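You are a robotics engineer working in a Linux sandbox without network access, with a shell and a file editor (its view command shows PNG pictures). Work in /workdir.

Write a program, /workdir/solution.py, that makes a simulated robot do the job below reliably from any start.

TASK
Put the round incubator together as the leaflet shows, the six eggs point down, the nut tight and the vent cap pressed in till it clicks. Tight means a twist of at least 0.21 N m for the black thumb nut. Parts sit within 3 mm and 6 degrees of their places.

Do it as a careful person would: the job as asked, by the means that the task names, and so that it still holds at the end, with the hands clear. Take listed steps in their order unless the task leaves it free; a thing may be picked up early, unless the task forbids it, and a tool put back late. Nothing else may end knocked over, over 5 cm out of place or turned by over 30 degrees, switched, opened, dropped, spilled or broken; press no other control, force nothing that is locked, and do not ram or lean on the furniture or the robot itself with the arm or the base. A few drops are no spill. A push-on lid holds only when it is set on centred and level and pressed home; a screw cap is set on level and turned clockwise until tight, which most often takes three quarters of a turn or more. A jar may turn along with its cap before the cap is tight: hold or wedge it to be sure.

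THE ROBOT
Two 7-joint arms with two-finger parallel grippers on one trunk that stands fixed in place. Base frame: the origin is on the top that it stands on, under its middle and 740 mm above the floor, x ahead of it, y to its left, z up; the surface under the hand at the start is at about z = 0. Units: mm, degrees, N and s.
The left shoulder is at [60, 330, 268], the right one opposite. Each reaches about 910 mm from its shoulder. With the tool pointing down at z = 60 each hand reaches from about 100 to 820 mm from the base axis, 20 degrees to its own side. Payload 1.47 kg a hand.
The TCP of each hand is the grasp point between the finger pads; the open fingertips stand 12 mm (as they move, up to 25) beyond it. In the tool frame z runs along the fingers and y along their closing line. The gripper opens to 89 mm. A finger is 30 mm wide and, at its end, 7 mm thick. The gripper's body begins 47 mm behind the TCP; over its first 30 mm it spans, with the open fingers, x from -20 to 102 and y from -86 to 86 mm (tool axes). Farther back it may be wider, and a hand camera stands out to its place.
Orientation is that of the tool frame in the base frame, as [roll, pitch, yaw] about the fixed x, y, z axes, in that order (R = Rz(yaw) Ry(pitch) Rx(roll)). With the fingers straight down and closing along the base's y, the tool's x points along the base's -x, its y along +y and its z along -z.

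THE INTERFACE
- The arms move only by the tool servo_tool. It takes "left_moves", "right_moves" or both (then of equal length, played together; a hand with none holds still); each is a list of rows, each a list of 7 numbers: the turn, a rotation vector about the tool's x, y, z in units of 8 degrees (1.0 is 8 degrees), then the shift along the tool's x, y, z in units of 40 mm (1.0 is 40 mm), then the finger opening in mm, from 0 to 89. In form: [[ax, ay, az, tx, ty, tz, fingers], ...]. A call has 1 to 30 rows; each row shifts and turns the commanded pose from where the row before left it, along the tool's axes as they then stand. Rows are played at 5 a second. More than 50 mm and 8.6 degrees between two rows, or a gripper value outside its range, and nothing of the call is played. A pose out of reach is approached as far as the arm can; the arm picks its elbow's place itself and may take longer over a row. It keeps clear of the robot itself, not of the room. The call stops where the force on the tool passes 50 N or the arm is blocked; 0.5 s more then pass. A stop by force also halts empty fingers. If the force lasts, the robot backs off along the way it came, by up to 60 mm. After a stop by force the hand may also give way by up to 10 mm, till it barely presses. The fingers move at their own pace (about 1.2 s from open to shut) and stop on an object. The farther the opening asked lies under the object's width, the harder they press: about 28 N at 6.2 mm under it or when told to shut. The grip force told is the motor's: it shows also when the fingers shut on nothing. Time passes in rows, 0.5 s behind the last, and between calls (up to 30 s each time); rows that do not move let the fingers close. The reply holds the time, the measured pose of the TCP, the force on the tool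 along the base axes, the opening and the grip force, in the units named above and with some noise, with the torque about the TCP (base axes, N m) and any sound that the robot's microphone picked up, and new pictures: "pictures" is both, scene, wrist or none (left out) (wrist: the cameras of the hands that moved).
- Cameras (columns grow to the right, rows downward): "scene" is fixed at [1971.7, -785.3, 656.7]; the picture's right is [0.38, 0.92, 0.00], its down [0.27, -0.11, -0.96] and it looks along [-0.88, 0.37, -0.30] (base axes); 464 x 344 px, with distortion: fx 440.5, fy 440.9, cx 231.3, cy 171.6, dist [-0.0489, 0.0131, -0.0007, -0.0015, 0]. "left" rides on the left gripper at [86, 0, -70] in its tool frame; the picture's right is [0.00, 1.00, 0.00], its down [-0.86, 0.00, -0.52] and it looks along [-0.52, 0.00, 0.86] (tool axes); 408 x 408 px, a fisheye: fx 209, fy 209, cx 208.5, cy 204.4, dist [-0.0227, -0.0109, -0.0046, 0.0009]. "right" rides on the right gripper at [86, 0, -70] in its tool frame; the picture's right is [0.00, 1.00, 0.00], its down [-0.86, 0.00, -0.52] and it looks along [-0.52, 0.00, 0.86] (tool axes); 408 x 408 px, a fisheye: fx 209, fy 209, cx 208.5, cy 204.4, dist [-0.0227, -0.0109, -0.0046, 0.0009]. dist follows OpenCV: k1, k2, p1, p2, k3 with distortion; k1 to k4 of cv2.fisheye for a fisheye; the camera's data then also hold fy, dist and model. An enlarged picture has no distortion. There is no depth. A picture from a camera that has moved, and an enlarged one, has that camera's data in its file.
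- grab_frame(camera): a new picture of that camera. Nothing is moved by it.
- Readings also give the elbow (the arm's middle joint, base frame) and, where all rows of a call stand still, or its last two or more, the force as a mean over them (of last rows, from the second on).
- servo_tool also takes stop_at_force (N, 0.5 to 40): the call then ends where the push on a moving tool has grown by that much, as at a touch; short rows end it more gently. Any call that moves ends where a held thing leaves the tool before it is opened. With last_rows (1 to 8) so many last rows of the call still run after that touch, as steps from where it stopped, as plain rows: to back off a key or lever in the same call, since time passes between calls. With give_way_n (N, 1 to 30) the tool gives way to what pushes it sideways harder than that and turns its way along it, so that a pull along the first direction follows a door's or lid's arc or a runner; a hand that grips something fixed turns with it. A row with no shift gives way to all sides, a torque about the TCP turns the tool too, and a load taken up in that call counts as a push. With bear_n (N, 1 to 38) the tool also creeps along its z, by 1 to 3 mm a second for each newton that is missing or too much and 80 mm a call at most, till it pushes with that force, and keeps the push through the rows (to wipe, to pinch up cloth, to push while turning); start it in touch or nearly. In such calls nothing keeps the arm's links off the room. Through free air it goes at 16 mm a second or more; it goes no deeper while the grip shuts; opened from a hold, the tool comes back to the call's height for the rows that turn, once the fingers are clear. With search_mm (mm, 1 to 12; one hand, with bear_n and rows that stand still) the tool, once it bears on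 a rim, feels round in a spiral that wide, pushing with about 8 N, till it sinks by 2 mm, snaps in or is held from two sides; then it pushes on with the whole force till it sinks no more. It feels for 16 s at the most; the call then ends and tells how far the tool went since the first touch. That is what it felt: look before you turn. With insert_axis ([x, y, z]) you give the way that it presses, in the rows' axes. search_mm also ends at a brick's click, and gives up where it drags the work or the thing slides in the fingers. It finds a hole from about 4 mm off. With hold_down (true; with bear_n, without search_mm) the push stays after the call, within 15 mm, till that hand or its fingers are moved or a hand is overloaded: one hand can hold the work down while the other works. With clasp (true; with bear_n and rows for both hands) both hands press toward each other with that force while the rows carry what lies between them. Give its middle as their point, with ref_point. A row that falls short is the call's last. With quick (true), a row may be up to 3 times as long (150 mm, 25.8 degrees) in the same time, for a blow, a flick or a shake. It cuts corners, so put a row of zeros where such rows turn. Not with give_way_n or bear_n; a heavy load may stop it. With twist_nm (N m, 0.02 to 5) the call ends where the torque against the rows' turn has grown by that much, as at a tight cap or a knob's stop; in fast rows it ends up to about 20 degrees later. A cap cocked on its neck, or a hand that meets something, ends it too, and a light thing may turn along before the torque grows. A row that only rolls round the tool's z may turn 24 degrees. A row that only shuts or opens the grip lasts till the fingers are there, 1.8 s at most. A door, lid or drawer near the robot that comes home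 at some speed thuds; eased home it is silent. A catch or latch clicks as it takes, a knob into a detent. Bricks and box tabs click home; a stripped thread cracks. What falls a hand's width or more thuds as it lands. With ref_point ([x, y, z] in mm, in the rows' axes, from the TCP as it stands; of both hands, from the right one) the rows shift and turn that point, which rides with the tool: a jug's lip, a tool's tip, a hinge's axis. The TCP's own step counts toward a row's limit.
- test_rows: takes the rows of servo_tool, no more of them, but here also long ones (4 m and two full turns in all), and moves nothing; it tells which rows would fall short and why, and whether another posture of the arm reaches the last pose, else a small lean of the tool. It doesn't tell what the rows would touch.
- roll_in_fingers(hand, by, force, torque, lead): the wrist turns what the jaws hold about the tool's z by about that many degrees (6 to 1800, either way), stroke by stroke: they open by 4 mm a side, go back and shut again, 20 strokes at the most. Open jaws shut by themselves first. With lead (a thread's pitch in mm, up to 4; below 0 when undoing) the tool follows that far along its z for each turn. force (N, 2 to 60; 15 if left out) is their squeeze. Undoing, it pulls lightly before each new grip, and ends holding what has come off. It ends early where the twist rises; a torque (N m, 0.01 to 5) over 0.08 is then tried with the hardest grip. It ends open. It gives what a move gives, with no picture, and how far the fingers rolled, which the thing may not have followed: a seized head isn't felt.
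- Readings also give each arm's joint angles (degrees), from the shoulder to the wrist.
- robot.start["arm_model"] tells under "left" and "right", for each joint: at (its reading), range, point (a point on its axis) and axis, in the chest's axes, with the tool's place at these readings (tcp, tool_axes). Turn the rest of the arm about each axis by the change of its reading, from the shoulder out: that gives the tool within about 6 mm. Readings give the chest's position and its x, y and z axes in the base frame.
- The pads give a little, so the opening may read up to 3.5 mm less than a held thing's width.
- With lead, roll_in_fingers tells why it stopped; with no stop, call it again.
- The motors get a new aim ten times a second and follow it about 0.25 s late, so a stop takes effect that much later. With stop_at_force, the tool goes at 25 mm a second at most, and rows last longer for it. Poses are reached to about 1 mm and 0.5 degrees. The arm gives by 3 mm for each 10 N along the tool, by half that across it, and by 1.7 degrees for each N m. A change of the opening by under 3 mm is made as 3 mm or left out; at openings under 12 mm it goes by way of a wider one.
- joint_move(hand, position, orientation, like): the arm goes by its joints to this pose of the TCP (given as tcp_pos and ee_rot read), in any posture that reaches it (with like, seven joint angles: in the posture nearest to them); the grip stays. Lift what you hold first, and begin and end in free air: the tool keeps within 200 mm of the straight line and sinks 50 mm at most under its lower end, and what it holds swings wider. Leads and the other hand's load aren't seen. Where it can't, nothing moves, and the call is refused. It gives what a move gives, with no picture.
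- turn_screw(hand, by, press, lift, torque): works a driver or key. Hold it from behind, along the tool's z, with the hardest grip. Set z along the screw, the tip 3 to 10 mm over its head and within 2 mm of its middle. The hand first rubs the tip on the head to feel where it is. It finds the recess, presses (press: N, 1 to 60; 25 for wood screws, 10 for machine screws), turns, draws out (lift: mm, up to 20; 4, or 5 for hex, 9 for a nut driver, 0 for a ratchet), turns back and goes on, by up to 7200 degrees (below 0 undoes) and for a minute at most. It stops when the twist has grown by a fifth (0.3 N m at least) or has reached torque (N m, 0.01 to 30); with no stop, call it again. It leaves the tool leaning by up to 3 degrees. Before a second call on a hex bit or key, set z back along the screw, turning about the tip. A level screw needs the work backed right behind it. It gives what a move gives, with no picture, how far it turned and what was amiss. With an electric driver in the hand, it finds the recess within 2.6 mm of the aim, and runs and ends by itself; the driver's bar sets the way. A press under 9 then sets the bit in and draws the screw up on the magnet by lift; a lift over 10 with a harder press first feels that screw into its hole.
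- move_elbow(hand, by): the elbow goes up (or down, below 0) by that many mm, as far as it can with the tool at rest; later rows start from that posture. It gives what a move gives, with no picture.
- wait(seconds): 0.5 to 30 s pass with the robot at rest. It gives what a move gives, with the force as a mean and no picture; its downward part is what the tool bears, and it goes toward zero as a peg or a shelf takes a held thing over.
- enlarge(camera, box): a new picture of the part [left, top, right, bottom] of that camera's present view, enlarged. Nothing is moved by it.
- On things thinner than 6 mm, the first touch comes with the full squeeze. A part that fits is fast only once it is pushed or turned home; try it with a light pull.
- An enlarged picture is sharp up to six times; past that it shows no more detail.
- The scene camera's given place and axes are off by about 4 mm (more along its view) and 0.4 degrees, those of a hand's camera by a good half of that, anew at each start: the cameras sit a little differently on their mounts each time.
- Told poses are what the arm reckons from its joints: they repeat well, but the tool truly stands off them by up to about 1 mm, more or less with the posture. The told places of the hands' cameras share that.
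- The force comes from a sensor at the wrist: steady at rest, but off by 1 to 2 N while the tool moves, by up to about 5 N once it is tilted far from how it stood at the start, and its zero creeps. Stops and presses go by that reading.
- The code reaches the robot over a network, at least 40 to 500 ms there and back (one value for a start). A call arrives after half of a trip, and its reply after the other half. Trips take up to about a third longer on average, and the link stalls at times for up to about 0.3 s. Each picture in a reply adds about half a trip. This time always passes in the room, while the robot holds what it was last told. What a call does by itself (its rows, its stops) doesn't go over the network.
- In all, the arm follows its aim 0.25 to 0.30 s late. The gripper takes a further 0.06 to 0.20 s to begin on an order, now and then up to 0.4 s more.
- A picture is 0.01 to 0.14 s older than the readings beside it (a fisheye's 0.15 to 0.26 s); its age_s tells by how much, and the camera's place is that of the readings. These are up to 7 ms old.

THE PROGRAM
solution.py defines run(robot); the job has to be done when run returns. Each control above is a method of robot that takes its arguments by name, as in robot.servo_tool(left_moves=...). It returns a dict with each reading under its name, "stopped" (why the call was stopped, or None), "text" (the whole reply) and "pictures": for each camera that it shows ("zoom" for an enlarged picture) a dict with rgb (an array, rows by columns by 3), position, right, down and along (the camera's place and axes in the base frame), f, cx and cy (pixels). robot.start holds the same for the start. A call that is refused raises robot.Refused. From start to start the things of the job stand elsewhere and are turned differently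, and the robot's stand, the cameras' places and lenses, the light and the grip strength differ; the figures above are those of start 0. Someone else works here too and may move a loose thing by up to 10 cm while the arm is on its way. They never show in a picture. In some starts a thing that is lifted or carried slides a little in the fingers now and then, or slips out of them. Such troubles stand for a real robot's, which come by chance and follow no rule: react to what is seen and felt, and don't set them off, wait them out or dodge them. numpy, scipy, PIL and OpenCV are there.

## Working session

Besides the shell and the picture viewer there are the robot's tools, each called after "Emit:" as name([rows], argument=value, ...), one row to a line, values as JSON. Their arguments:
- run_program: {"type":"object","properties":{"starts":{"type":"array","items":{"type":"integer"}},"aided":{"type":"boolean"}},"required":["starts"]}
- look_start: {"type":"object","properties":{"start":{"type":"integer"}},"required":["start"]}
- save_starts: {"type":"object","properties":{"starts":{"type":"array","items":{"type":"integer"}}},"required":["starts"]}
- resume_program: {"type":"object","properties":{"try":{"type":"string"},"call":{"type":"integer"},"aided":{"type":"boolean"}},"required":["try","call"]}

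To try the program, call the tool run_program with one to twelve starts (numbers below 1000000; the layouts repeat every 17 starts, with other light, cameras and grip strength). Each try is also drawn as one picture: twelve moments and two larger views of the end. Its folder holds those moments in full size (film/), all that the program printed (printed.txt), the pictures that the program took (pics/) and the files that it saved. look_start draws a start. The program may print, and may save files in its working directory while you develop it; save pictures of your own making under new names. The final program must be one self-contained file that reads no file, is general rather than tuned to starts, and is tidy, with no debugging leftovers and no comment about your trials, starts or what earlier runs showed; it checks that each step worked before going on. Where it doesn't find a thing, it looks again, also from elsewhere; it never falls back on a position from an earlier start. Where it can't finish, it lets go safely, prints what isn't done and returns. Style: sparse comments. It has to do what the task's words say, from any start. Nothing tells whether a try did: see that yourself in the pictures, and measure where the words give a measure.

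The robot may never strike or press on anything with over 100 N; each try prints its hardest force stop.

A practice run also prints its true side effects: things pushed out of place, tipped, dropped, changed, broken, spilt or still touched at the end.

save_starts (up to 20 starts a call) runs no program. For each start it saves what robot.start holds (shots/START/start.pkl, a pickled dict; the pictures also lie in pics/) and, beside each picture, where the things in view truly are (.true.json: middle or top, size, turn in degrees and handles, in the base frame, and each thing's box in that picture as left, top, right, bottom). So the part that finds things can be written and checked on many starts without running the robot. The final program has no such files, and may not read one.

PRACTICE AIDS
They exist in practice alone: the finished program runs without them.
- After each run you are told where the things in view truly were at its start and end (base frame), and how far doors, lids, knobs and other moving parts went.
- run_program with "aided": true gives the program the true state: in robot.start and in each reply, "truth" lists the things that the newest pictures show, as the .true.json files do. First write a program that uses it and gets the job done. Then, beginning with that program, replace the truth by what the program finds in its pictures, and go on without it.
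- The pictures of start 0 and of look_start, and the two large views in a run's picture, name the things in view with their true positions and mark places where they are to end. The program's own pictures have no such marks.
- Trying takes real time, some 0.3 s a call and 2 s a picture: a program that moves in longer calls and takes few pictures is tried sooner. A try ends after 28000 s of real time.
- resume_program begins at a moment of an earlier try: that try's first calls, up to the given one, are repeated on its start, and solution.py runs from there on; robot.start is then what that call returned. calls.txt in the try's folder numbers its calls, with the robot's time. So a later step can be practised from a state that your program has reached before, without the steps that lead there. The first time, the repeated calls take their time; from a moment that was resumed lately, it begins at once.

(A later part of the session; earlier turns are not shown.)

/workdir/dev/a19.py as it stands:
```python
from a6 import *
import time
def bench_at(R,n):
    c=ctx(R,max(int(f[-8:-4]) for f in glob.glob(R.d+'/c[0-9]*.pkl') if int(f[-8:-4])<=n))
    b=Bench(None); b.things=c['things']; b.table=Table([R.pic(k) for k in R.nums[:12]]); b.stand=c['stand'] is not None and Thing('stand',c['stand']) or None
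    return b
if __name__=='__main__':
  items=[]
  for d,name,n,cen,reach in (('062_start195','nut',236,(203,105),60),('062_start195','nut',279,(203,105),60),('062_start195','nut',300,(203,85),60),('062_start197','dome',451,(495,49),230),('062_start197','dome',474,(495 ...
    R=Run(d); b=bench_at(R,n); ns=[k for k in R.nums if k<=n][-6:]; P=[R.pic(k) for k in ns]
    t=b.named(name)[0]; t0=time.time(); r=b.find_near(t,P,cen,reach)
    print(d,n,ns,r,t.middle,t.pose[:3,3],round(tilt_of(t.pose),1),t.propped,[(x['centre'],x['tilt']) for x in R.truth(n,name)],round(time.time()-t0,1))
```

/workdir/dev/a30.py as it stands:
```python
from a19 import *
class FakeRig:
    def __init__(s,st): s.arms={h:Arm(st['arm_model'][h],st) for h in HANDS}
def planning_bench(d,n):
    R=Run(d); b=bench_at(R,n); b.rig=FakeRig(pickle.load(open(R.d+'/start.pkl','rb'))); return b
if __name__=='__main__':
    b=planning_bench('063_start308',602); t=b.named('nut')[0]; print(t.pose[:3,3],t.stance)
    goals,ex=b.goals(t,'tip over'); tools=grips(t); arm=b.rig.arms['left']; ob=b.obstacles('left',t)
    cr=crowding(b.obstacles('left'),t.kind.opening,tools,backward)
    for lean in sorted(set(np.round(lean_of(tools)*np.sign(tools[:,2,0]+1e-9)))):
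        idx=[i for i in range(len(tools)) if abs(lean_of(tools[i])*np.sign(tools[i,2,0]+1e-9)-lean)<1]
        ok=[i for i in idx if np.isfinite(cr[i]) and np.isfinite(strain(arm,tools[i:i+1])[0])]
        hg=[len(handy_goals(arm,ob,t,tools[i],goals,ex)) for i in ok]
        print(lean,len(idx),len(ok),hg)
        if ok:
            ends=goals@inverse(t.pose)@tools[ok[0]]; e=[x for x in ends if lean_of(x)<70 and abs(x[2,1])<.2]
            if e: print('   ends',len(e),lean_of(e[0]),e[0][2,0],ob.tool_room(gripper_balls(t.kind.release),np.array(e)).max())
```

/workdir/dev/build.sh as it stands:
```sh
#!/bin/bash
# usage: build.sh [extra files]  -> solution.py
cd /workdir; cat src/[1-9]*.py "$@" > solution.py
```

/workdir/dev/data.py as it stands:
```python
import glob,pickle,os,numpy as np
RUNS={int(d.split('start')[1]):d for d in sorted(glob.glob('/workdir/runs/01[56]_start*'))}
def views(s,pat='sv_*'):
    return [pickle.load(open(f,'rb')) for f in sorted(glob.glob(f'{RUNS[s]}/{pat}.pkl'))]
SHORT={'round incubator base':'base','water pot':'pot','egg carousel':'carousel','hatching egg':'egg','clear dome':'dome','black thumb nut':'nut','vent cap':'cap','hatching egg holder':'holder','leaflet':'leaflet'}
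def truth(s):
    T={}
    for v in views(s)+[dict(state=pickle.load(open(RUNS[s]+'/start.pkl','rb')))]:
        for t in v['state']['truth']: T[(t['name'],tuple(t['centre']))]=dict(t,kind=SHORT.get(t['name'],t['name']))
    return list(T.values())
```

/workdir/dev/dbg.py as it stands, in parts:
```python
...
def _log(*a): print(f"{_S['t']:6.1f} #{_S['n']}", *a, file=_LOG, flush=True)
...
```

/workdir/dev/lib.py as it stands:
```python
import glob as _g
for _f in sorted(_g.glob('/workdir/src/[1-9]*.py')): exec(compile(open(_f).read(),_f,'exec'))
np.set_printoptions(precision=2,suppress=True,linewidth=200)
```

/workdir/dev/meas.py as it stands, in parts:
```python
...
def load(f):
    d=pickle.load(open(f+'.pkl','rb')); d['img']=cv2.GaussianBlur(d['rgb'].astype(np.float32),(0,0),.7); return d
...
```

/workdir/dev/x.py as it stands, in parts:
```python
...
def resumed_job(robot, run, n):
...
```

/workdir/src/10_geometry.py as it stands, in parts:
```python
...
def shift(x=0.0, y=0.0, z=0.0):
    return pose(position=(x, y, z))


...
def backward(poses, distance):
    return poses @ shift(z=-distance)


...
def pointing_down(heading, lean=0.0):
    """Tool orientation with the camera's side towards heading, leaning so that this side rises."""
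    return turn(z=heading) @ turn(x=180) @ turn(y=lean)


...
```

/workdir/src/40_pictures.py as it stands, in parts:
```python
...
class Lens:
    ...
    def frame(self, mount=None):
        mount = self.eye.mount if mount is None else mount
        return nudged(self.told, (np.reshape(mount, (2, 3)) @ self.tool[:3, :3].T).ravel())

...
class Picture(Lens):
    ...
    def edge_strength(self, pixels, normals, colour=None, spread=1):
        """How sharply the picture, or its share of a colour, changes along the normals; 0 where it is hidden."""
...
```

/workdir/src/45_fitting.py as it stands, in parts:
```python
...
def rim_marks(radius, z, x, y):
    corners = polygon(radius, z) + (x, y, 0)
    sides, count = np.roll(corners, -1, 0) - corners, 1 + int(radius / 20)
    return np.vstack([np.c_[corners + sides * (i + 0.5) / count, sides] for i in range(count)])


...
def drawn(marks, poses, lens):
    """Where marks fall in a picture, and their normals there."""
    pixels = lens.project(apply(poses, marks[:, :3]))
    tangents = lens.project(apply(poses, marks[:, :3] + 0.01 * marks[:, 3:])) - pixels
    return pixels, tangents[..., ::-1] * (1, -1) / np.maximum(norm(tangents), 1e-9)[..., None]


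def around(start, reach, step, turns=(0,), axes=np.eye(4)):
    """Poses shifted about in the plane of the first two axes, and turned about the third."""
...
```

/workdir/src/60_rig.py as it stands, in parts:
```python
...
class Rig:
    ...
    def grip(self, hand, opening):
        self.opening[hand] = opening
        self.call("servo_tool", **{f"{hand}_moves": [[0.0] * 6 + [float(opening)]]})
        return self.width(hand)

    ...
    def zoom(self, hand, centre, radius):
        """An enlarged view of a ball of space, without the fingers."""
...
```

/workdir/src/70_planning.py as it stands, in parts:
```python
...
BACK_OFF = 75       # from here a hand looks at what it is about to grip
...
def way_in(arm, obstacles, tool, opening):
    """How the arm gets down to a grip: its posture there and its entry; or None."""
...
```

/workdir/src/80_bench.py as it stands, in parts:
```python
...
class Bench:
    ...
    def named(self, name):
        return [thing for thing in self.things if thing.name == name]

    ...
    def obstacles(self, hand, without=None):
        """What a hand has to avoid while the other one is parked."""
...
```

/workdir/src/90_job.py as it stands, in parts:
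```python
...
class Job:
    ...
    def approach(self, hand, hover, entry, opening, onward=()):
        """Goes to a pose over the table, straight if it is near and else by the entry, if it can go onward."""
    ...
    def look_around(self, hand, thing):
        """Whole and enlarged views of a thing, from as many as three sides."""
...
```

```bash
cd /workdir; for f in dev/x.py dev/cfg.py dev/e26.py dev/drop.py dev/ed.py dev/lint.py; do echo "--- $f"; cat $f; done; cat src/10_geometry.py src/45_fitting.py; sed -n 410,420p runs/074_start1016/calls.txt | cut -c1-200
```

```text
--- dev/x.py

import pickle as _pk, re
np.set_printoptions(precision=1, suppress=True, linewidth=220, legacy='1.25')
def resumed(robot, run):
    st=_pk.load(open(f'/workdir/runs/{run}/start.pkl','rb'))
    robot.start={**st,**robot.start,'pictures':st['pictures']}
    rig=Rig(robot); rig.lenses={h:Lens(st['pictures'][h],rig.eyes[h],pose(Rotation.from_euler('xyz',st[h+'_ee_rot'],degrees=True).as_matrix(),st[h+'_tcp_pos'])) for h in HANDS}
    return rig
import glob as _glob
def _tool(st,h): return pose(Rotation.from_euler('xyz',st[h+'_ee_rot'],degrees=True).as_matrix(),st[h+'_tcp_pos'])
def resumed_job(robot, run, n):
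    d=f'/workdir/runs/{run}'; st=_pk.load(open(d+'/start.pkl','rb'))
    robot.start={**st,**robot.start,'pictures':st['pictures']}
    job=Job(robot); rig=job.rig; log=open(d+'/log.txt').read()
    rig.lenses={h:Lens(st['pictures'][h],rig.eyes[h],_tool(st,h)) for h in HANDS}
    for h,m in re.findall(r'calibrate (\w+) \[[^\]]*\] \[([^\]]*)\]',log): rig.eyes[h].mount=np.array(m.split(),float)
    P=[]
    for f in sorted(_glob.glob(d+'/p[0-9]*.pkl'))[:12]:
        v=_pk.load(open(f,'rb')); s=v['state']; h=v['hand']; p=Picture(v,rig.eyes[h],_tool(s,h)); p.hide_solids(MAST)
        for g,arm in rig.arms.items():
            p.hide_gripper(_tool(s,g),s[g+'_gripper_width']); p.hide_balls(arm.link_balls(np.array(s[g+'_joint angles']))[7*(g==h):]); p.hide_solids(arm.column)
        p.learn_cast(); P.append(p)
    b=job.bench; b.table=Table(P)
    c=_pk.load(open([f for f in sorted(_glob.glob(d+'/c[0-9]*.pkl')) if int(f[-8:-4])<=n][-1],'rb'))
    b.things=[Thing(*x) for x in c['things']]
    b.stand=Thing('stand',c['stand']) if c.get('stand') is not None else find_stand(P,b.table)
    for h in HANDS: rig.opening[h]=min(89,rig.width(h))
    return job
--- dev/cfg.py

RUN='068_start321'; N0=367
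--- dev/e26.py

def _run(robot):
    job=resumed_job(robot,RUN,N0); b=job.bench
    for t in b.named('egg'):
        if t.seat is None: b.book(t)
    job.unchecked=set(b.mounted('egg')); job.parked={'left'} if job.rig.tool('left')[2,3]>300 else {'right'}
    print(job.persist(12,job.mount_eggs)); job.make_room()
--- dev/drop.py


# ---- practice-only: lets go of parts on the way, to try the recovery
_left = dict(DROPS); _rng = np.random.default_rng()
_deliver = Job.deliver
def _dropping(s, plan):
    rig, hand, thing = s.rig, plan.hand, plan.thing
    if _left.get(thing.name, 0) > 0 and plan.entry and plan.final:
        _left[thing.name] -= 1
        path = spaced([rig.tool(hand), *plan.path], 30)
        way = np.cumsum([norm(b[:3, 3] - a[:3, 3]) for a, b in zip([rig.tool(hand)] + path, path)])
        near = np.array([norm(p[:2, 3] - s.bench.base.pose[:2, 3]) < 125 + thing.kind.extent for p in path])
        weights = np.diff(way, prepend=0) * (1 + 2 * near); k = int(_rng.choice(len(path), p=weights / weights.sum()))
        if k > 20: rig.go(hand, *path[:k - 10], stride=31); path, k = path[k - 10:], 10
        rows = rig.rows(hand, path[:k + 3]); rows += [[0.0] * 6 + rows[-1][6:]] * 3
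        for row in rows[k:]: row[6] = float(thing.kind.width + 8)
        _log('DROP', thing.name, 'at', apply(path[k] @ s.held, thing.kind.middle), 'base', s.bench.base.pose[:2, 3])
        rig.call('servo_tool', **{f'{hand}_moves': rows})
        rig.opening[hand] = thing.kind.width + 8
        raise Trouble(f'dropped the {thing.name} on purpose')
    return _deliver(s, plan)
Job.deliver = _dropping
def _assemble(s):
    out = []
    for step in [(3, s.get_bearings), (4, s.free_parts), (30, s.mount, 'pot'), (15, s.mount, 'carousel'), (20, s.mount, 'nut'), (6, s.tighten, 'nut')] + [(50, s.mount_eggs)] * EGGS + [(15, s.mount, 'dome'), (20, s.mount, 'cap')]:
        if not s.persist(*step):
            out.append(f'{step[1].__name__} {step[2:]}'); _log('!!!! FAILED', out[-1]); s.searches = 0
            if step[2:] not in (('pot',), ('nut',)): break
    return out
_tighten = Job.tighten
Job.tighten = lambda s, n: bool(s.bench.mounted(n)) and _tighten(s, n) if EGGS else True
Job.assemble = _assemble
--- dev/ed.py
def sub(f,a,b,n=1):
    f='/workdir/'+(f if '/' in f else 'src/'+f); s=open(f).read(); assert s.count(a)>=1,(f,a); open(f,'w').write(s.replace(a,b) if n==0 else s.replace(a,b,n))
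def cut(f,a,b,new):
    f='/workdir/'+(f if '/' in f else 'src/'+f); s=open(f).read(); i=s.index(a); j=s.index(b,i) if b else len(s); open(f,'w').write(s[:i]+new+s[j:])
--- dev/lint.py
import ast,re,collections
s=open('/workdir/solution.py').read(); t=ast.parse(s)
words=collections.Counter(re.findall(r'[A-Za-z_]\w*',s))
names=set()
for n in ast.walk(t):
    if isinstance(n,(ast.FunctionDef,ast.ClassDef)): names.add(n.name)
    if isinstance(n,(ast.Import,ast.ImportFrom)):
        for a in n.names: names.add(a.asname or a.name)
    if isinstance(n,ast.Name) and isinstance(n.ctx,ast.Store): names.add(n.id)
    if isinstance(n,ast.Attribute) and isinstance(n.ctx,ast.Store): names.add(n.attr)
    if isinstance(n,ast.AnnAssign): names.add(n.target.id)
print('once:',[n for n in names if words[n]<2])
for f in ast.walk(t):
    if isinstance(f,ast.FunctionDef):
        st={n.id for n in ast.walk(f) if isinstance(n,ast.Name) and isinstance(n.ctx,ast.Store)}|{a.arg for a in f.args.args}
        ld={n.id for n in ast.walk(f) if isinstance(n,ast.Name) and isinstance(n.ctx,ast.Load)}
        u=st-ld-{'_','self'}
        if u: print('unused in',f.name,u)
L=s.split('\n')
print(len(L),'lines;',sum(len(l)>120 for l in L),'over 120')
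for i,l in enumerate(L):
    if len(l)>120: print(i+1,len(l),l.strip()[:150])
"""Puts the round incubator together: pots, carousel, thumb nut, eggs, dome and vent cap.

Poses are 4 x 4 matrices in the base frame; lengths are in mm and angles in degrees.
"""
from contextlib import contextmanager, suppress
from copy import copy
from dataclasses import dataclass, field
from itertools import product

import cv2
import numpy as np
from scipy.ndimage import maximum_filter1d
from scipy.sparse import coo_matrix
from scipy.sparse.csgraph import dijkstra
from scipy.spatial import KDTree
from scipy.spatial.transform import Rotation, Slerp

HANDS = ("left", "right")


class Trouble(Exception):
    """A step did not work out."""


class Missing(Trouble):
    """A hand did not find a thing in its place."""

    def __init__(self, hand, thing):
        super().__init__(f"the {thing.name} is not where it was expected")
        self.hand, self.thing = hand, thing


# ---------------------------------------------------------------- geometry

def pose(rotation=np.eye(3), position=(0, 0, 0)):
    matrix = np.eye(4)
    matrix[:3, :3], matrix[:3, 3] = rotation, position
    return matrix


def shift(x=0.0, y=0.0, z=0.0):
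    return pose(position=(x, y, z))


def turn(x=0.0, y=0.0, z=0.0):
    return pose(cv2.Rodrigues(np.radians([x, y, z]))[0])


def upward(poses, distance):
    return poses + np.multiply.outer(distance, shift(z=1) - np.eye(4))


def backward(poses, distance):
    return poses @ shift(z=-distance)


def levelled(matrix):
    return shift(*matrix[:2, 3]) @ turn(z=bearing(matrix[:, 0]))


def inverse(matrix):
    return pose(matrix[:3, :3].T, -matrix[:3, :3].T @ matrix[:3, 3])


def apply(matrix, points):
    return np.asarray(points, float) @ np.swapaxes(matrix[..., :3, :3], -1, -2) + (
        matrix[:3, 3] if matrix.ndim == 2 else matrix[:, None, :3, 3])


def rotation_vector(matrix):
    return Rotation.from_matrix(matrix[:3, :3]).as_rotvec(degrees=True)


def nudged(matrix, change):
    """The pose shifted by change[:3] and turned about its own origin by change[3:], along the base axes."""
    return pose(turn(*change[3:6])[:3, :3] @ matrix[:3, :3], matrix[:3, 3] + change[:3])


def between(start, end, share):
    change = np.r_[end[:3, 3] - start[:3, 3], rotation_vector(end @ inverse(start))]
    return nudged(start, share * change)


def spaced(waypoints, stride, twirl=8.0):
    """The poses after the first along straight lines through the waypoints, at most so many mm and degrees apart."""
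    path = []
    for start, end in zip(waypoints, waypoints[1:]):
        distance, angle = norm(end[:3, 3] - start[:3, 3]), norm(rotation_vector(inverse(start) @ end))
        count = int(max(distance / stride, angle / twirl)) + 1
        path += [between(start, end, (i + 1) / count) for i in range(count)]
    return path


def heading_of(tool):
    return bearing(-tool[:3, 1]) - 90


def pointing_down(heading, lean=0.0):
    """Tool orientation with the camera's side towards heading, leaning so that this side rises."""
    return turn(z=heading) @ turn(x=180) @ turn(y=lean)


def polar(radius, angle, z=0.0):
    radius, angle, z = np.broadcast_arrays(radius, np.radians(angle), z)
    return np.stack([radius * np.cos(angle), radius * np.sin(angle), z], -1).astype(float)


def bearing(vector):
    return np.degrees(np.arctan2(vector[1], vector[0]))


def wrapped(angle, period=360):
    return (angle + period / 2) % period - period / 2


def tilt_of(matrix):
    return np.degrees(np.arccos(np.clip(matrix[2, 2], -1, 1)))


def norm(vector):
    return np.linalg.norm(vector, axis=-1)


def differ(a, b, distance, angle):
    return norm(a[:3, 3] - b[:3, 3]) > distance or norm(rotation_vector(inverse(a) @ b)) > angle


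def gap(a, b):
    """Horizontal distance between two poses."""
    return norm(a[:2, 3] - b[:2, 3])


# ---------------------------------------------------------------- fitting shapes to edges

SLACK = 0.6         # how far the views from different postures of an arm disagree


def polygon(radius, z):
    """The corners of a round part's section."""
    return polar(radius, np.linspace(0, 360, 32 if radius > 50 else 24, endpoint=False), z)


def rim_marks(radius, z, x, y):
    corners = polygon(radius, z) + (x, y, 0)
    sides, count = np.roll(corners, -1, 0) - corners, 1 + int(radius / 20)
    return np.vstack([np.c_[corners + sides * (i + 0.5) / count, sides] for i in range(count)])


def silhouette(kind, camera, count):
    """Points around a body as it is seen from the camera's place, with their tangents."""
    body = np.vstack([polygon(*section) for section in kind.outline])
    along, *across = np.linalg.svd([kind.middle - camera])[2]
    flat = (body - camera) @ np.transpose(across) / ((body - camera) @ along)[:, None]
    corners = cv2.convexHull((1000 * flat).astype(np.float32), returnPoints=False).ravel()
    corners = np.r_[corners, corners[0]]
    way = np.r_[0, np.cumsum(norm(np.diff(flat[corners], axis=0)))]
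    points, ahead, behind = (
        np.transpose([np.interp((np.arange(count) + lead) / count * way[-1] % way[-1], way, axis)
                      for axis in body[corners].T]) for lead in (0, 0.3, -0.3))
    rays = (points - camera) / norm(points - camera)[:, None]
    return np.c_[points, ahead - behind - rays * ((ahead - behind) * rays).sum(1, keepdims=True)]


def stand_marks(camera):
    """The edges of the leaflet's stand that its board does not hide from the camera's place."""
    marks, (front, top, _) = stand_points(15)[1], STAND
    board = inverse(shift(0, *front) @ turn(x=bearing(top - front)))
    points, camera = apply(board, marks[:, :3]), apply(board, camera)
    if camera[2] < 0:
        return marks[norm(points[:, 1:]) > 1]
    x, y, _ = (points + (camera - points) * points[:, 2:] / (points[:, 2:] - camera[2])).T
    return marks[(points[:, 2] > -1) | (np.abs(x) > STAND_HALF_WIDTH) | (y > norm(top - front))]


def marks_of(thing, picture):
    """The edges that a thing should show in a picture: rows of a point and its tangent, in the thing's frame."""
    camera = apply(inverse(thing.pose), picture.told[:3, 3])
    if thing.name == "stand":
        return stand_marks(camera)
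    kind = thing.kind
    marks = [silhouette(kind, camera, 64 if kind.radius < 50 else 120)] if kind.outline else []
    marks += [rim_marks(*rim) for rim in kind.rims if (camera[2] > rim[1]) == (rim[1] > 0)]
    marks = np.vstack(marks + [np.empty((0, 6))])
    rays = (camera - marks[:, :3]) / norm(camera - marks[:, :3])[:, None]
    along = marks[:, None, :3] + rays[:, None] * np.cumsum(np.linspace(2.5, 7, 22))[:, None]
    seen = np.ones(len(marks), bool)
    if thing.name in ("cap", "nut"):
        seen &= solid_distances(np.array(kind.solids), marks[:, :3]).min(1) < 0.7
    if kind.turns:
        seen &= solid_distances(np.array(kind.solids), along).min((1, 2)) > -1
    if len(picture.blockers):
        seen &= solid_distances(picture.blockers, apply(thing.pose, along)).min((1, 2)) > 0.5
    return marks[seen] if seen.any() else marks[:1]


def drawn(marks, poses, lens):
    """Where marks fall in a picture, and their normals there."""
    pixels = lens.project(apply(poses, marks[:, :3]))
    tangents = lens.project(apply(poses, marks[:, :3] + 0.01 * marks[:, 3:])) - pixels
    return pixels, tangents[..., ::-1] * (1, -1) / np.maximum(norm(tangents), 1e-9)[..., None]


def around(start, reach, step, turns=(0,), axes=np.eye(4)):
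    """Poses shifted about in the plane of the first two axes, and turned about the third."""
    span = step * np.arange(-(reach // step), reach // step + 1)
    shifts = np.array(list(product(span, span))) @ axes[:3, :2].T
    poses = np.repeat([nudged(start, np.r_[0, 0, 0, angle * axes[:3, 2]]) for angle in turns], len(shifts), 0)
    poses[:, :3, 3] += np.tile(shifts, (len(turns), 1))
    return poses


def search(thing, pictures, reach, step, turns=(0,), axes=np.eye(4), colour=None):
    """Gives a thing the pose around its present one that lies best on the pictures' edges."""
    poses, score = around(thing.pose, reach, step, turns, axes), 0
    for picture in pictures:
        spread = 1 + 2 * int(step * picture.scale(thing.middle) / 2)
        strength = picture.edge_strength(*drawn(marks_of(thing, picture), poses, picture), colour, spread)
        score = score + (strength / (strength + 10)).mean(1)
    thing.pose = poses[np.argmax(score)]


def nearest_edges(picture, pixels, normals, reach, colour):
    """How far along each normal the edge lies, and whether there is one."""
    offsets = np.arange(-np.ceil(reach) - 1, np.ceil(reach) + 1.1, 0.5)
    along = pixels[:, None] + normals[:, None] * offsets[:, None]
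    profile = cv2.GaussianBlur(picture.edge_strength(along, normals[:, None], colour), (5, 1), 1.2)
    before, here, after = profile[:, :-2], profile[:, 1:-1], profile[:, 2:]
    peaks = here * (here >= before) * (here > after) * np.exp(-(offsets[1:-1] / reach) ** 2)
    best = np.arange(len(pixels)), np.argmax(peaks, 1)
    fine = 0.25 * (before - after)[best] / np.minimum((before - 2 * here + after)[best], -1e-6)
    clear = picture.sample(picture.clear, along).min(1) > 0.5
    return offsets[1:-1][best[1]] + fine, clear & (peaks[best] > 0) & (here[best] > 3), clear


def freedoms(x=0.0, y=0.0, z=0.0, roll=0.0, pitch=0.0, yaw=0.0, axes=np.eye(4), pivot=(0, 0, 0)):
    """The ways in which a pose may change, each as large as is usual; the pivot is given from its origin."""
    sizes = np.diag([x, y, z, roll, pitch, yaw])
    changes = sizes[sizes.any(1)] @ np.kron(np.eye(2), axes[:3, :3].T)
    changes[:, :3] += np.cross(pivot, np.radians(changes[:, 3:]))
    return changes


def tumbling(thing, shifted, tilted):
    """The freedoms of a thing that may lie any way."""
    return freedoms(shifted, shifted, shifted, tilted, tilted, 3 * bool(thing.kind.turns), thing.pose,
                    thing.middle - thing.pose[:3, 3])


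def fit(thing, pictures, freedom, reaches=(2.5, 1.5, 1.0, 0.7), colour=None, calibrate=False):
    """Moves a thing, and with calibrate the camera on its mount, onto the edges; gives the share that it meets."""
    mounting = freedoms(2.5, 2.5, 2.5, 0.3, 0.3, 0.3)
    start, count = thing.pose, len(freedom)
    # Close views from different postures of the arm may each be off by a little.
    loose = [picture for picture in pictures if not picture.wide and len(pictures) > 1 and not calibrate]
    values = np.zeros(count + 6 * calibrate + 2 * len(loose))
    if calibrate:
        values[count:] = pictures[0].eye.mount / np.diag(mounting)

    def slack(picture, values):
        if picture not in loose:
            return 0
        return SLACK * picture.scale(start[:3, 3]) * values[count:].reshape(-1, 2)[loose.index(picture)]

    def misses(values):
        moved = nudged(start, values[:count] @ freedom)
        mount = values[count:] @ mounting if calibrate else None
        return np.concatenate([
            ((picture.project(apply(moved, points), mount) + slack(picture, values) - edges) * normals).sum(1)
            for picture, points, edges, normals in matches])

    for reach in reaches:
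        matches, widths, expected = [], [], 0
        for picture in pictures:
            marks = marks_of(thing, picture)
            pixels, normals = drawn(marks, thing.pose, picture)
            pixels += slack(picture, values)
            width = max(1.5, reach * picture.scale(thing.pose[:3, 3]))
            offsets, found, clear = nearest_edges(picture, pixels, normals, width, colour)
            if found.any():
                edges = pixels + normals * offsets[:, None]
                matches.append((picture, marks[found, :3], edges[found], normals[found]))
                widths += [width] * found.sum()
            expected += clear.sum()
        if len(widths) < 12:
            return 0.0
        widths, miss = np.array(widths), misses(values)
        slopes = np.transpose([(misses(values + 0.01 * unit) - miss) / 0.01 for unit in np.eye(len(values))])
        change = np.zeros(len(values))
        for _ in range(8):
            weights = 0.3 / (0.15 + (0.3 * widths) ** 2 * (0.3 + ((miss + slopes @ change) / (0.3 * widths)) ** 2))
            weighted = slopes.T * weights
            change = -np.linalg.solve(weighted @ slopes + np.eye(len(values)), weighted @ miss + values)
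        values = values + change
        thing.pose = nudged(start, values[:count] @ freedom)
        if calibrate:
            pictures[0].eye.mount = values[count:] @ mounting
    return float(np.exp(-(misses(values) / (0.6 * widths)) ** 2).sum() / max(expected, 30))
410 837.7 s enlarge
411 839.0 s servo_tool
412 842.2 s servo_tool
413 842.5 s enlarge
414 844.7 s servo_tool
415 848.8 s servo_tool
416 850.3 s servo_tool
417 853.0 s wait
418 854.9 s servo_tool
419 856.5 s servo_tool
420 856.8 s test_rows
```

```bash
cd /workdir; cp -r src src_bak11; cat > dev/cfg.py <<'E'

RUN='074_start1016'; N0=417
E
cat > dev/e27.py <<'E'

def _run(robot):
    job=resumed_job(robot,RUN,N0); b=job.bench; rig=job.rig
    d=b.named('dome')[0]; d.pose=shift(216,-172,0)
    job.parked={'left'}
    rig.grip('right',89)
    P=job.look_around('right',d)
    for side in (0,90):
        hover=shift(216,-172,175)@pointing_down(45+side)@shift(0,93,0)
        a=way_in(rig.arms['right'],b.obstacles('right'),backward(hover,-BACK_OFF)@shift(z=-30),30)
        _log('way',a is not None)
        if a:
            job.approach('right',hover,a[1],30); rig.frame('right'); rig.zoom('right',(216,-172,70),120)
E
dev/build.sh dev/dbg.py dev/x.py dev/cfg.py dev/e27.py; python -c "import solution"
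```

```text
(no output)
```

Emit:
resume_program(try="074_start1016", call=417, aided=true)

```text
start 1016: the program ran to its end; ended at 895 s after 31 calls; force stops 0; side effects: none; picture: runs/075_start1016/film.png
truly, at the start (base frame, mm): round incubator base middle [488.0, 38.0, 46.0], turned -178.0 degrees; water pot middle [591.0, -132.0, 13.0], turned 56.0 degrees; water pot middle [725.0, 252.0, 13.0], turned 106.0 degrees; water pot middle [864.0, -9.0, 13.0], turned 85.0 degrees; egg carousel middle [730.0, 61.0, 17.0], turned -172.0 degrees; hatching egg middle [589.0, 260.0, 27.0], turned 60.0 degrees; hatching egg middle [258.0, 73.0, 31.0], turned -178.0 degrees; hatching egg middle [110.0, 105.0, 27.0], turned 54.0 degrees; hatching egg middle [304.0, 232.0, 27.0], turned 58.0 degrees; hatching egg middle [432.0, 262.0, 27.0], turned 56.0 degrees; hatching egg middle [274.0, 321.0, 27.0], turned 1.0 degrees; clear dome middle [257.0, -82.0, 48.0], turned 176.0 degrees; black thumb nut middle [745.0, -102.0, 9.0], turned 86.0 degrees; vent cap middle [859.0, 219.0, 13.0], turned -20.0 degrees; leaflet middle [505.0, -313.0, 133.0], turned 179.0 degrees; hatching egg holder middle [257.0, 106.0, 13.0], turned -178.0 degrees
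truly, at the end (base frame, mm): round incubator base middle [487.0, 38.0, 46.0], turned -178.0 degrees; water pot middle [444.0, 3.0, 27.0], turned 74.0 degrees; water pot middle [534.0, 6.0, 27.0], turned 77.0 degrees; water pot middle [486.0, 82.0, 27.0], turned 148.0 degrees; egg carousel middle [488.0, 29.0, 59.0], turned -177.0 degrees; hatching egg middle [546.0, 33.0, 73.0], turned 29.0 degrees; hatching egg middle [430.0, 26.0, 73.0], turned -176.0 degrees; hatching egg middle [519.0, -19.0, 73.0], turned 154.0 degrees; hatching egg middle [461.0, -22.0, 73.0], turned 1.0 degrees; hatching egg middle [514.0, 81.0, 73.0], turned 91.0 degrees; hatching egg middle [457.0, 77.0, 74.0], turned 40.0 degrees; clear dome middle [216.0, -172.0, 48.0], turned 89.0 degrees; black thumb nut middle [488.0, 30.0, 85.0], turned 93.0 degrees; vent cap middle [859.0, 219.0, 13.0], turned -20.0 degrees; hatching egg holder middle [257.0, 106.0, 13.0], turned -178.0 degrees; leaflet middle [506.0, -315.0, 133.0], turned 180.0 degrees
```

```bash
cd /workdir; cat runs/075_start1016/log.txt | cut -c1-200; cat > /tmp/sh.py <<'E'
import sys,glob,pickle,cv2,numpy as np
fs=sorted(glob.glob(sys.argv[1]+'/p[0-9]*.pkl')); a,b=int(sys.argv[2]),int(sys.argv[3]); size=int(sys.argv[4]) if len(sys.argv)>4 else 520; cols=int(sys.argv[5]) if len(sys.argv)>5 else 3
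ims=[]
for f in fs:
    n=int(f[-8:-4])
    if a<=n<=b:
        im=cv2.resize(pickle.load(open(f,'rb'))['rgb'],(size,size),interpolation=cv2.INTER_AREA); cv2.putText(im,str(n),(5,25),0,0.8,(0,255,0),2); ims.append(im)
while len(ims)%cols: ims.append(0*ims[0])
cv2.imwrite('/tmp/s.png',np.vstack([np.hstack(ims[i:i+cols]) for i in range(0,len(ims),cols)])[...,::-1]); print(len(ims))
E
cp /tmp/sh.py dev/sh.py; python dev/sh.py runs/075_start1016 0 99 450 4
```

```text
 878.2 #19 way True
 886.3 #25 way True
 894.2 #31 END real 43
12
```

View /tmp/s.png

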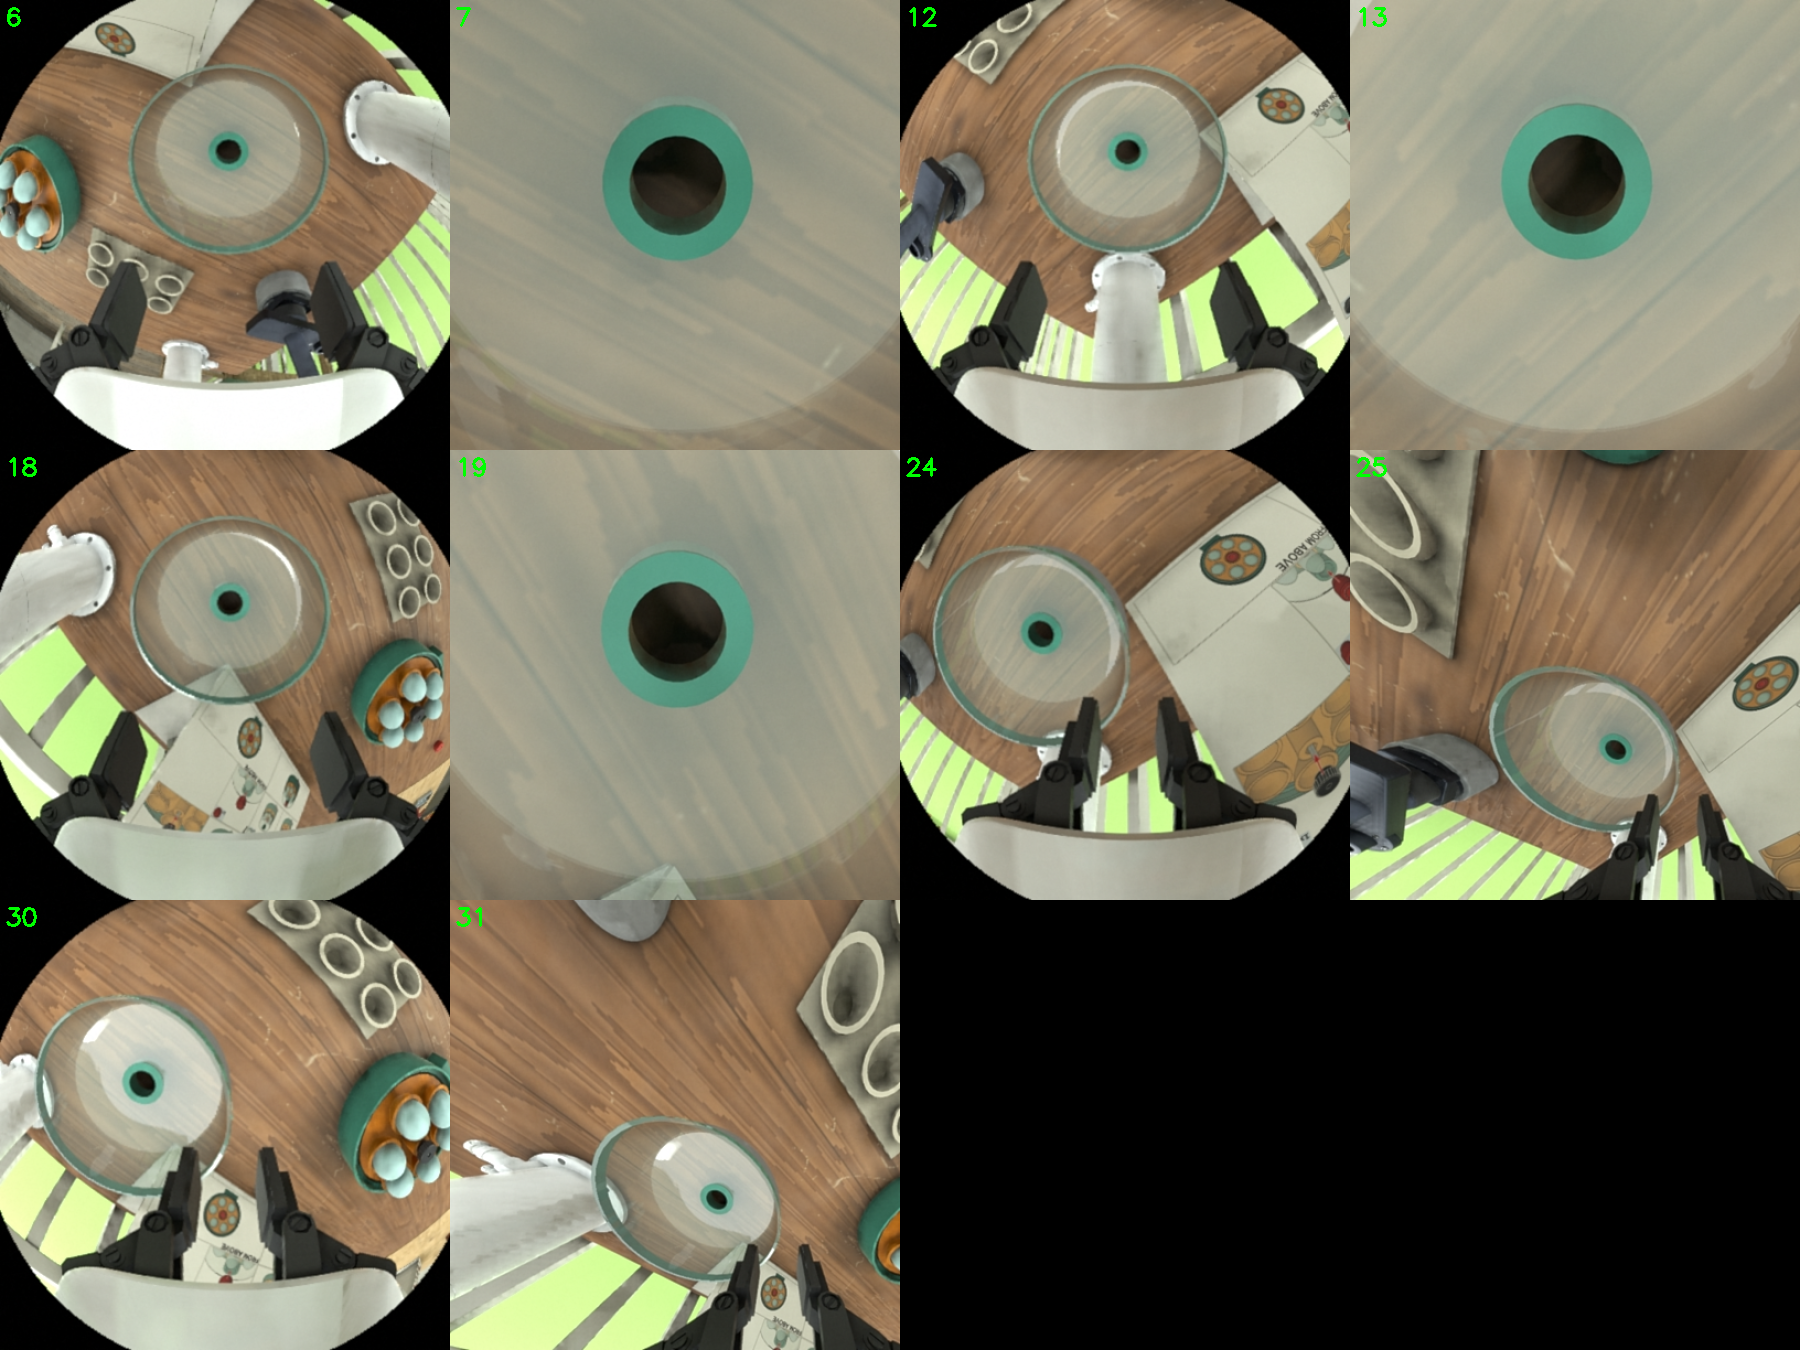

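```bash
cd /workdir/dev; cat pics.py | head -30; cat > a39.py <<'E'
from a30 import *
import lib
R0=Run('074_start1016')
class R1(Run):
    def __init__(s,d): s.d='/workdir/runs/'+d; s.eyes=R0.eyes; s.arms=R0.arms
R=R1('075_start1016')
P=[R.pic(n) for n in (7,13,19,25,31)]
for nm,rs,zs in (('outer',np.arange(23,26,.2),np.arange(18,28,.5)),('inner',np.arange(14,17,.2),np.arange(18,28,.5)),('rim',np.arange(90,97,.5),np.arange(80,99,1))):
    best=[]
    for r in rs:
        for z in zs:
            sc=0
            for p in (P if nm!='rim' else P[3:]+[R.pic(n) for n in (6,12,18,24,30)]):
                m=rim_marks(r,z,0,0); st=p.edge_strength(*drawn(m,around(shift(216,-172,0),1.5,.5),p)); sc=sc+(st/(st+15)).mean(1)
            best.append((round(float(sc.max()),2),round(r,1),z))
    print(nm,sorted(best)[::-1][:8])
E
python a39.py
```

```text
from lib import *
from data import *
def tool_of(st,h): return pose(Rotation.from_euler('xyz',st[h+'_ee_rot'],degrees=True).as_matrix(),st[h+'_tcp_pos'])
def mkpic(v,eyes,arms):
    st=v['state']; h=v['hand']
    p=Picture(v,eyes[h],np.eye(4) if h=='scene' else tool_of(st,h)); p.name=v['name']
    for g in HANDS:
        p.hide_gripper(tool_of(st,g),st[g+'_gripper_width'])
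        p.hide_balls(arms[g].link_balls(np.array(st[g+'_joint angles']))[0 if g!=h else 5:])
        for x,y,_,r,b,t,_ in arms[g].column: p.hide(np.vstack([polar(r,np.arange(0,360,30),z)+(x,y,0) for z in(b,t)]))
    for x,y,_,r,b,t,_ in MAST: p.hide(np.vstack([polar(r,np.arange(0,360,30),z)+(x,y,0) for z in(b,t)]))
    return p
def load(s,pat='sv_*'):
    st=pickle.load(open(RUNS[s]+'/start.pkl','rb')); arms={h:Arm(st['arm_model'][h],st) for h in HANDS}
    eyes={h:Eye() for h in('left','right','scene')}
    P=[mkpic(v,eyes,arms) for v in views(s,'sv_*')]
    for p in P: p.learn_cast()
    return (P if pat=='sv_*' else [mkpic(v,eyes,arms) for v in views(s,pat)]),eyes
COL=dict(wood=(30,70,120),pale=(220,220,220),black=(255,0,255),blue=(255,80,0),teal=(120,140,0),orange=(0,150,255),red=(0,0,255),egg=(255,255,0))
def labels(p):
    im=np.full(p.image.shape,90,np.uint8)
    for k,c in COL.items(): im[p.share(k)>.5]=c
    im[p.clear==0]=p.image[p.clear==0][:,::-1]*.6
    return im
def grid(ims,cols,size,out):
    ims=[cv2.resize(i,(size,size),interpolation=cv2.INTER_AREA) for i in ims]
    while len(ims)%cols: ims.append(ims[0]*0)
    cv2.imwrite(out,np.vstack([np.hstack(ims[i:i+cols]) for i in range(0,len(ims),cols)]))
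def overlay(p,things,k=2):
    im=cv2.resize(p.data['rgb'][...,::-1],None,fx=k,fy=k,interpolation=cv2.INTER_CUBIC)
outer [(2.75, np.float64(24.2), np.float64(21.5)), (2.74, np.float64(24.2), np.float64(22.0)), (2.72, np.float64(24.2), np.float64(22.5)), (2.72, np.float64(24.2), np.float64(21.0)), (2.7, np.float64(24.4), np.float64(21.5)), (2.7, np.float64(24.4), np.float64(21.0)), (2.7, np.float64(24.0), np.float64(22.5)), (2.7, np.float64(24.0), np.float64(22.0))]
inner [(3.81, np.float64(15.4), np.float64(22.5)), (3.8, np.float64(15.6), np.float64(22.0)), (3.79, np.float64(15.6), np.float64(22.5)), (3.79, np.float64(15.4), np.float64(23.0)), (3.79, np.float64(15.4), np.float64(22.0)), (3.77, np.float64(15.6), np.float64(21.5)), (3.76, np.float64(15.6), np.float64(23.0)), (3.75, np.float64(15.4), np.float64(23.5))]
rim [(3.86, np.float64(91.5), np.int64(94)), (3.84, np.float64(92.0), np.int64(94)), (3.84, np.float64(92.0), np.int64(93)), (3.8, np.float64(91.5), np.int64(95)), (3.79, np.float64(92.5), np.int64(93)), (3.78, np.float64(91.0), np.int64(95)), (3.73, np.float64(91.5), np.int64(93)), (3.72, np.float64(92.5), np.int64(92))]
```

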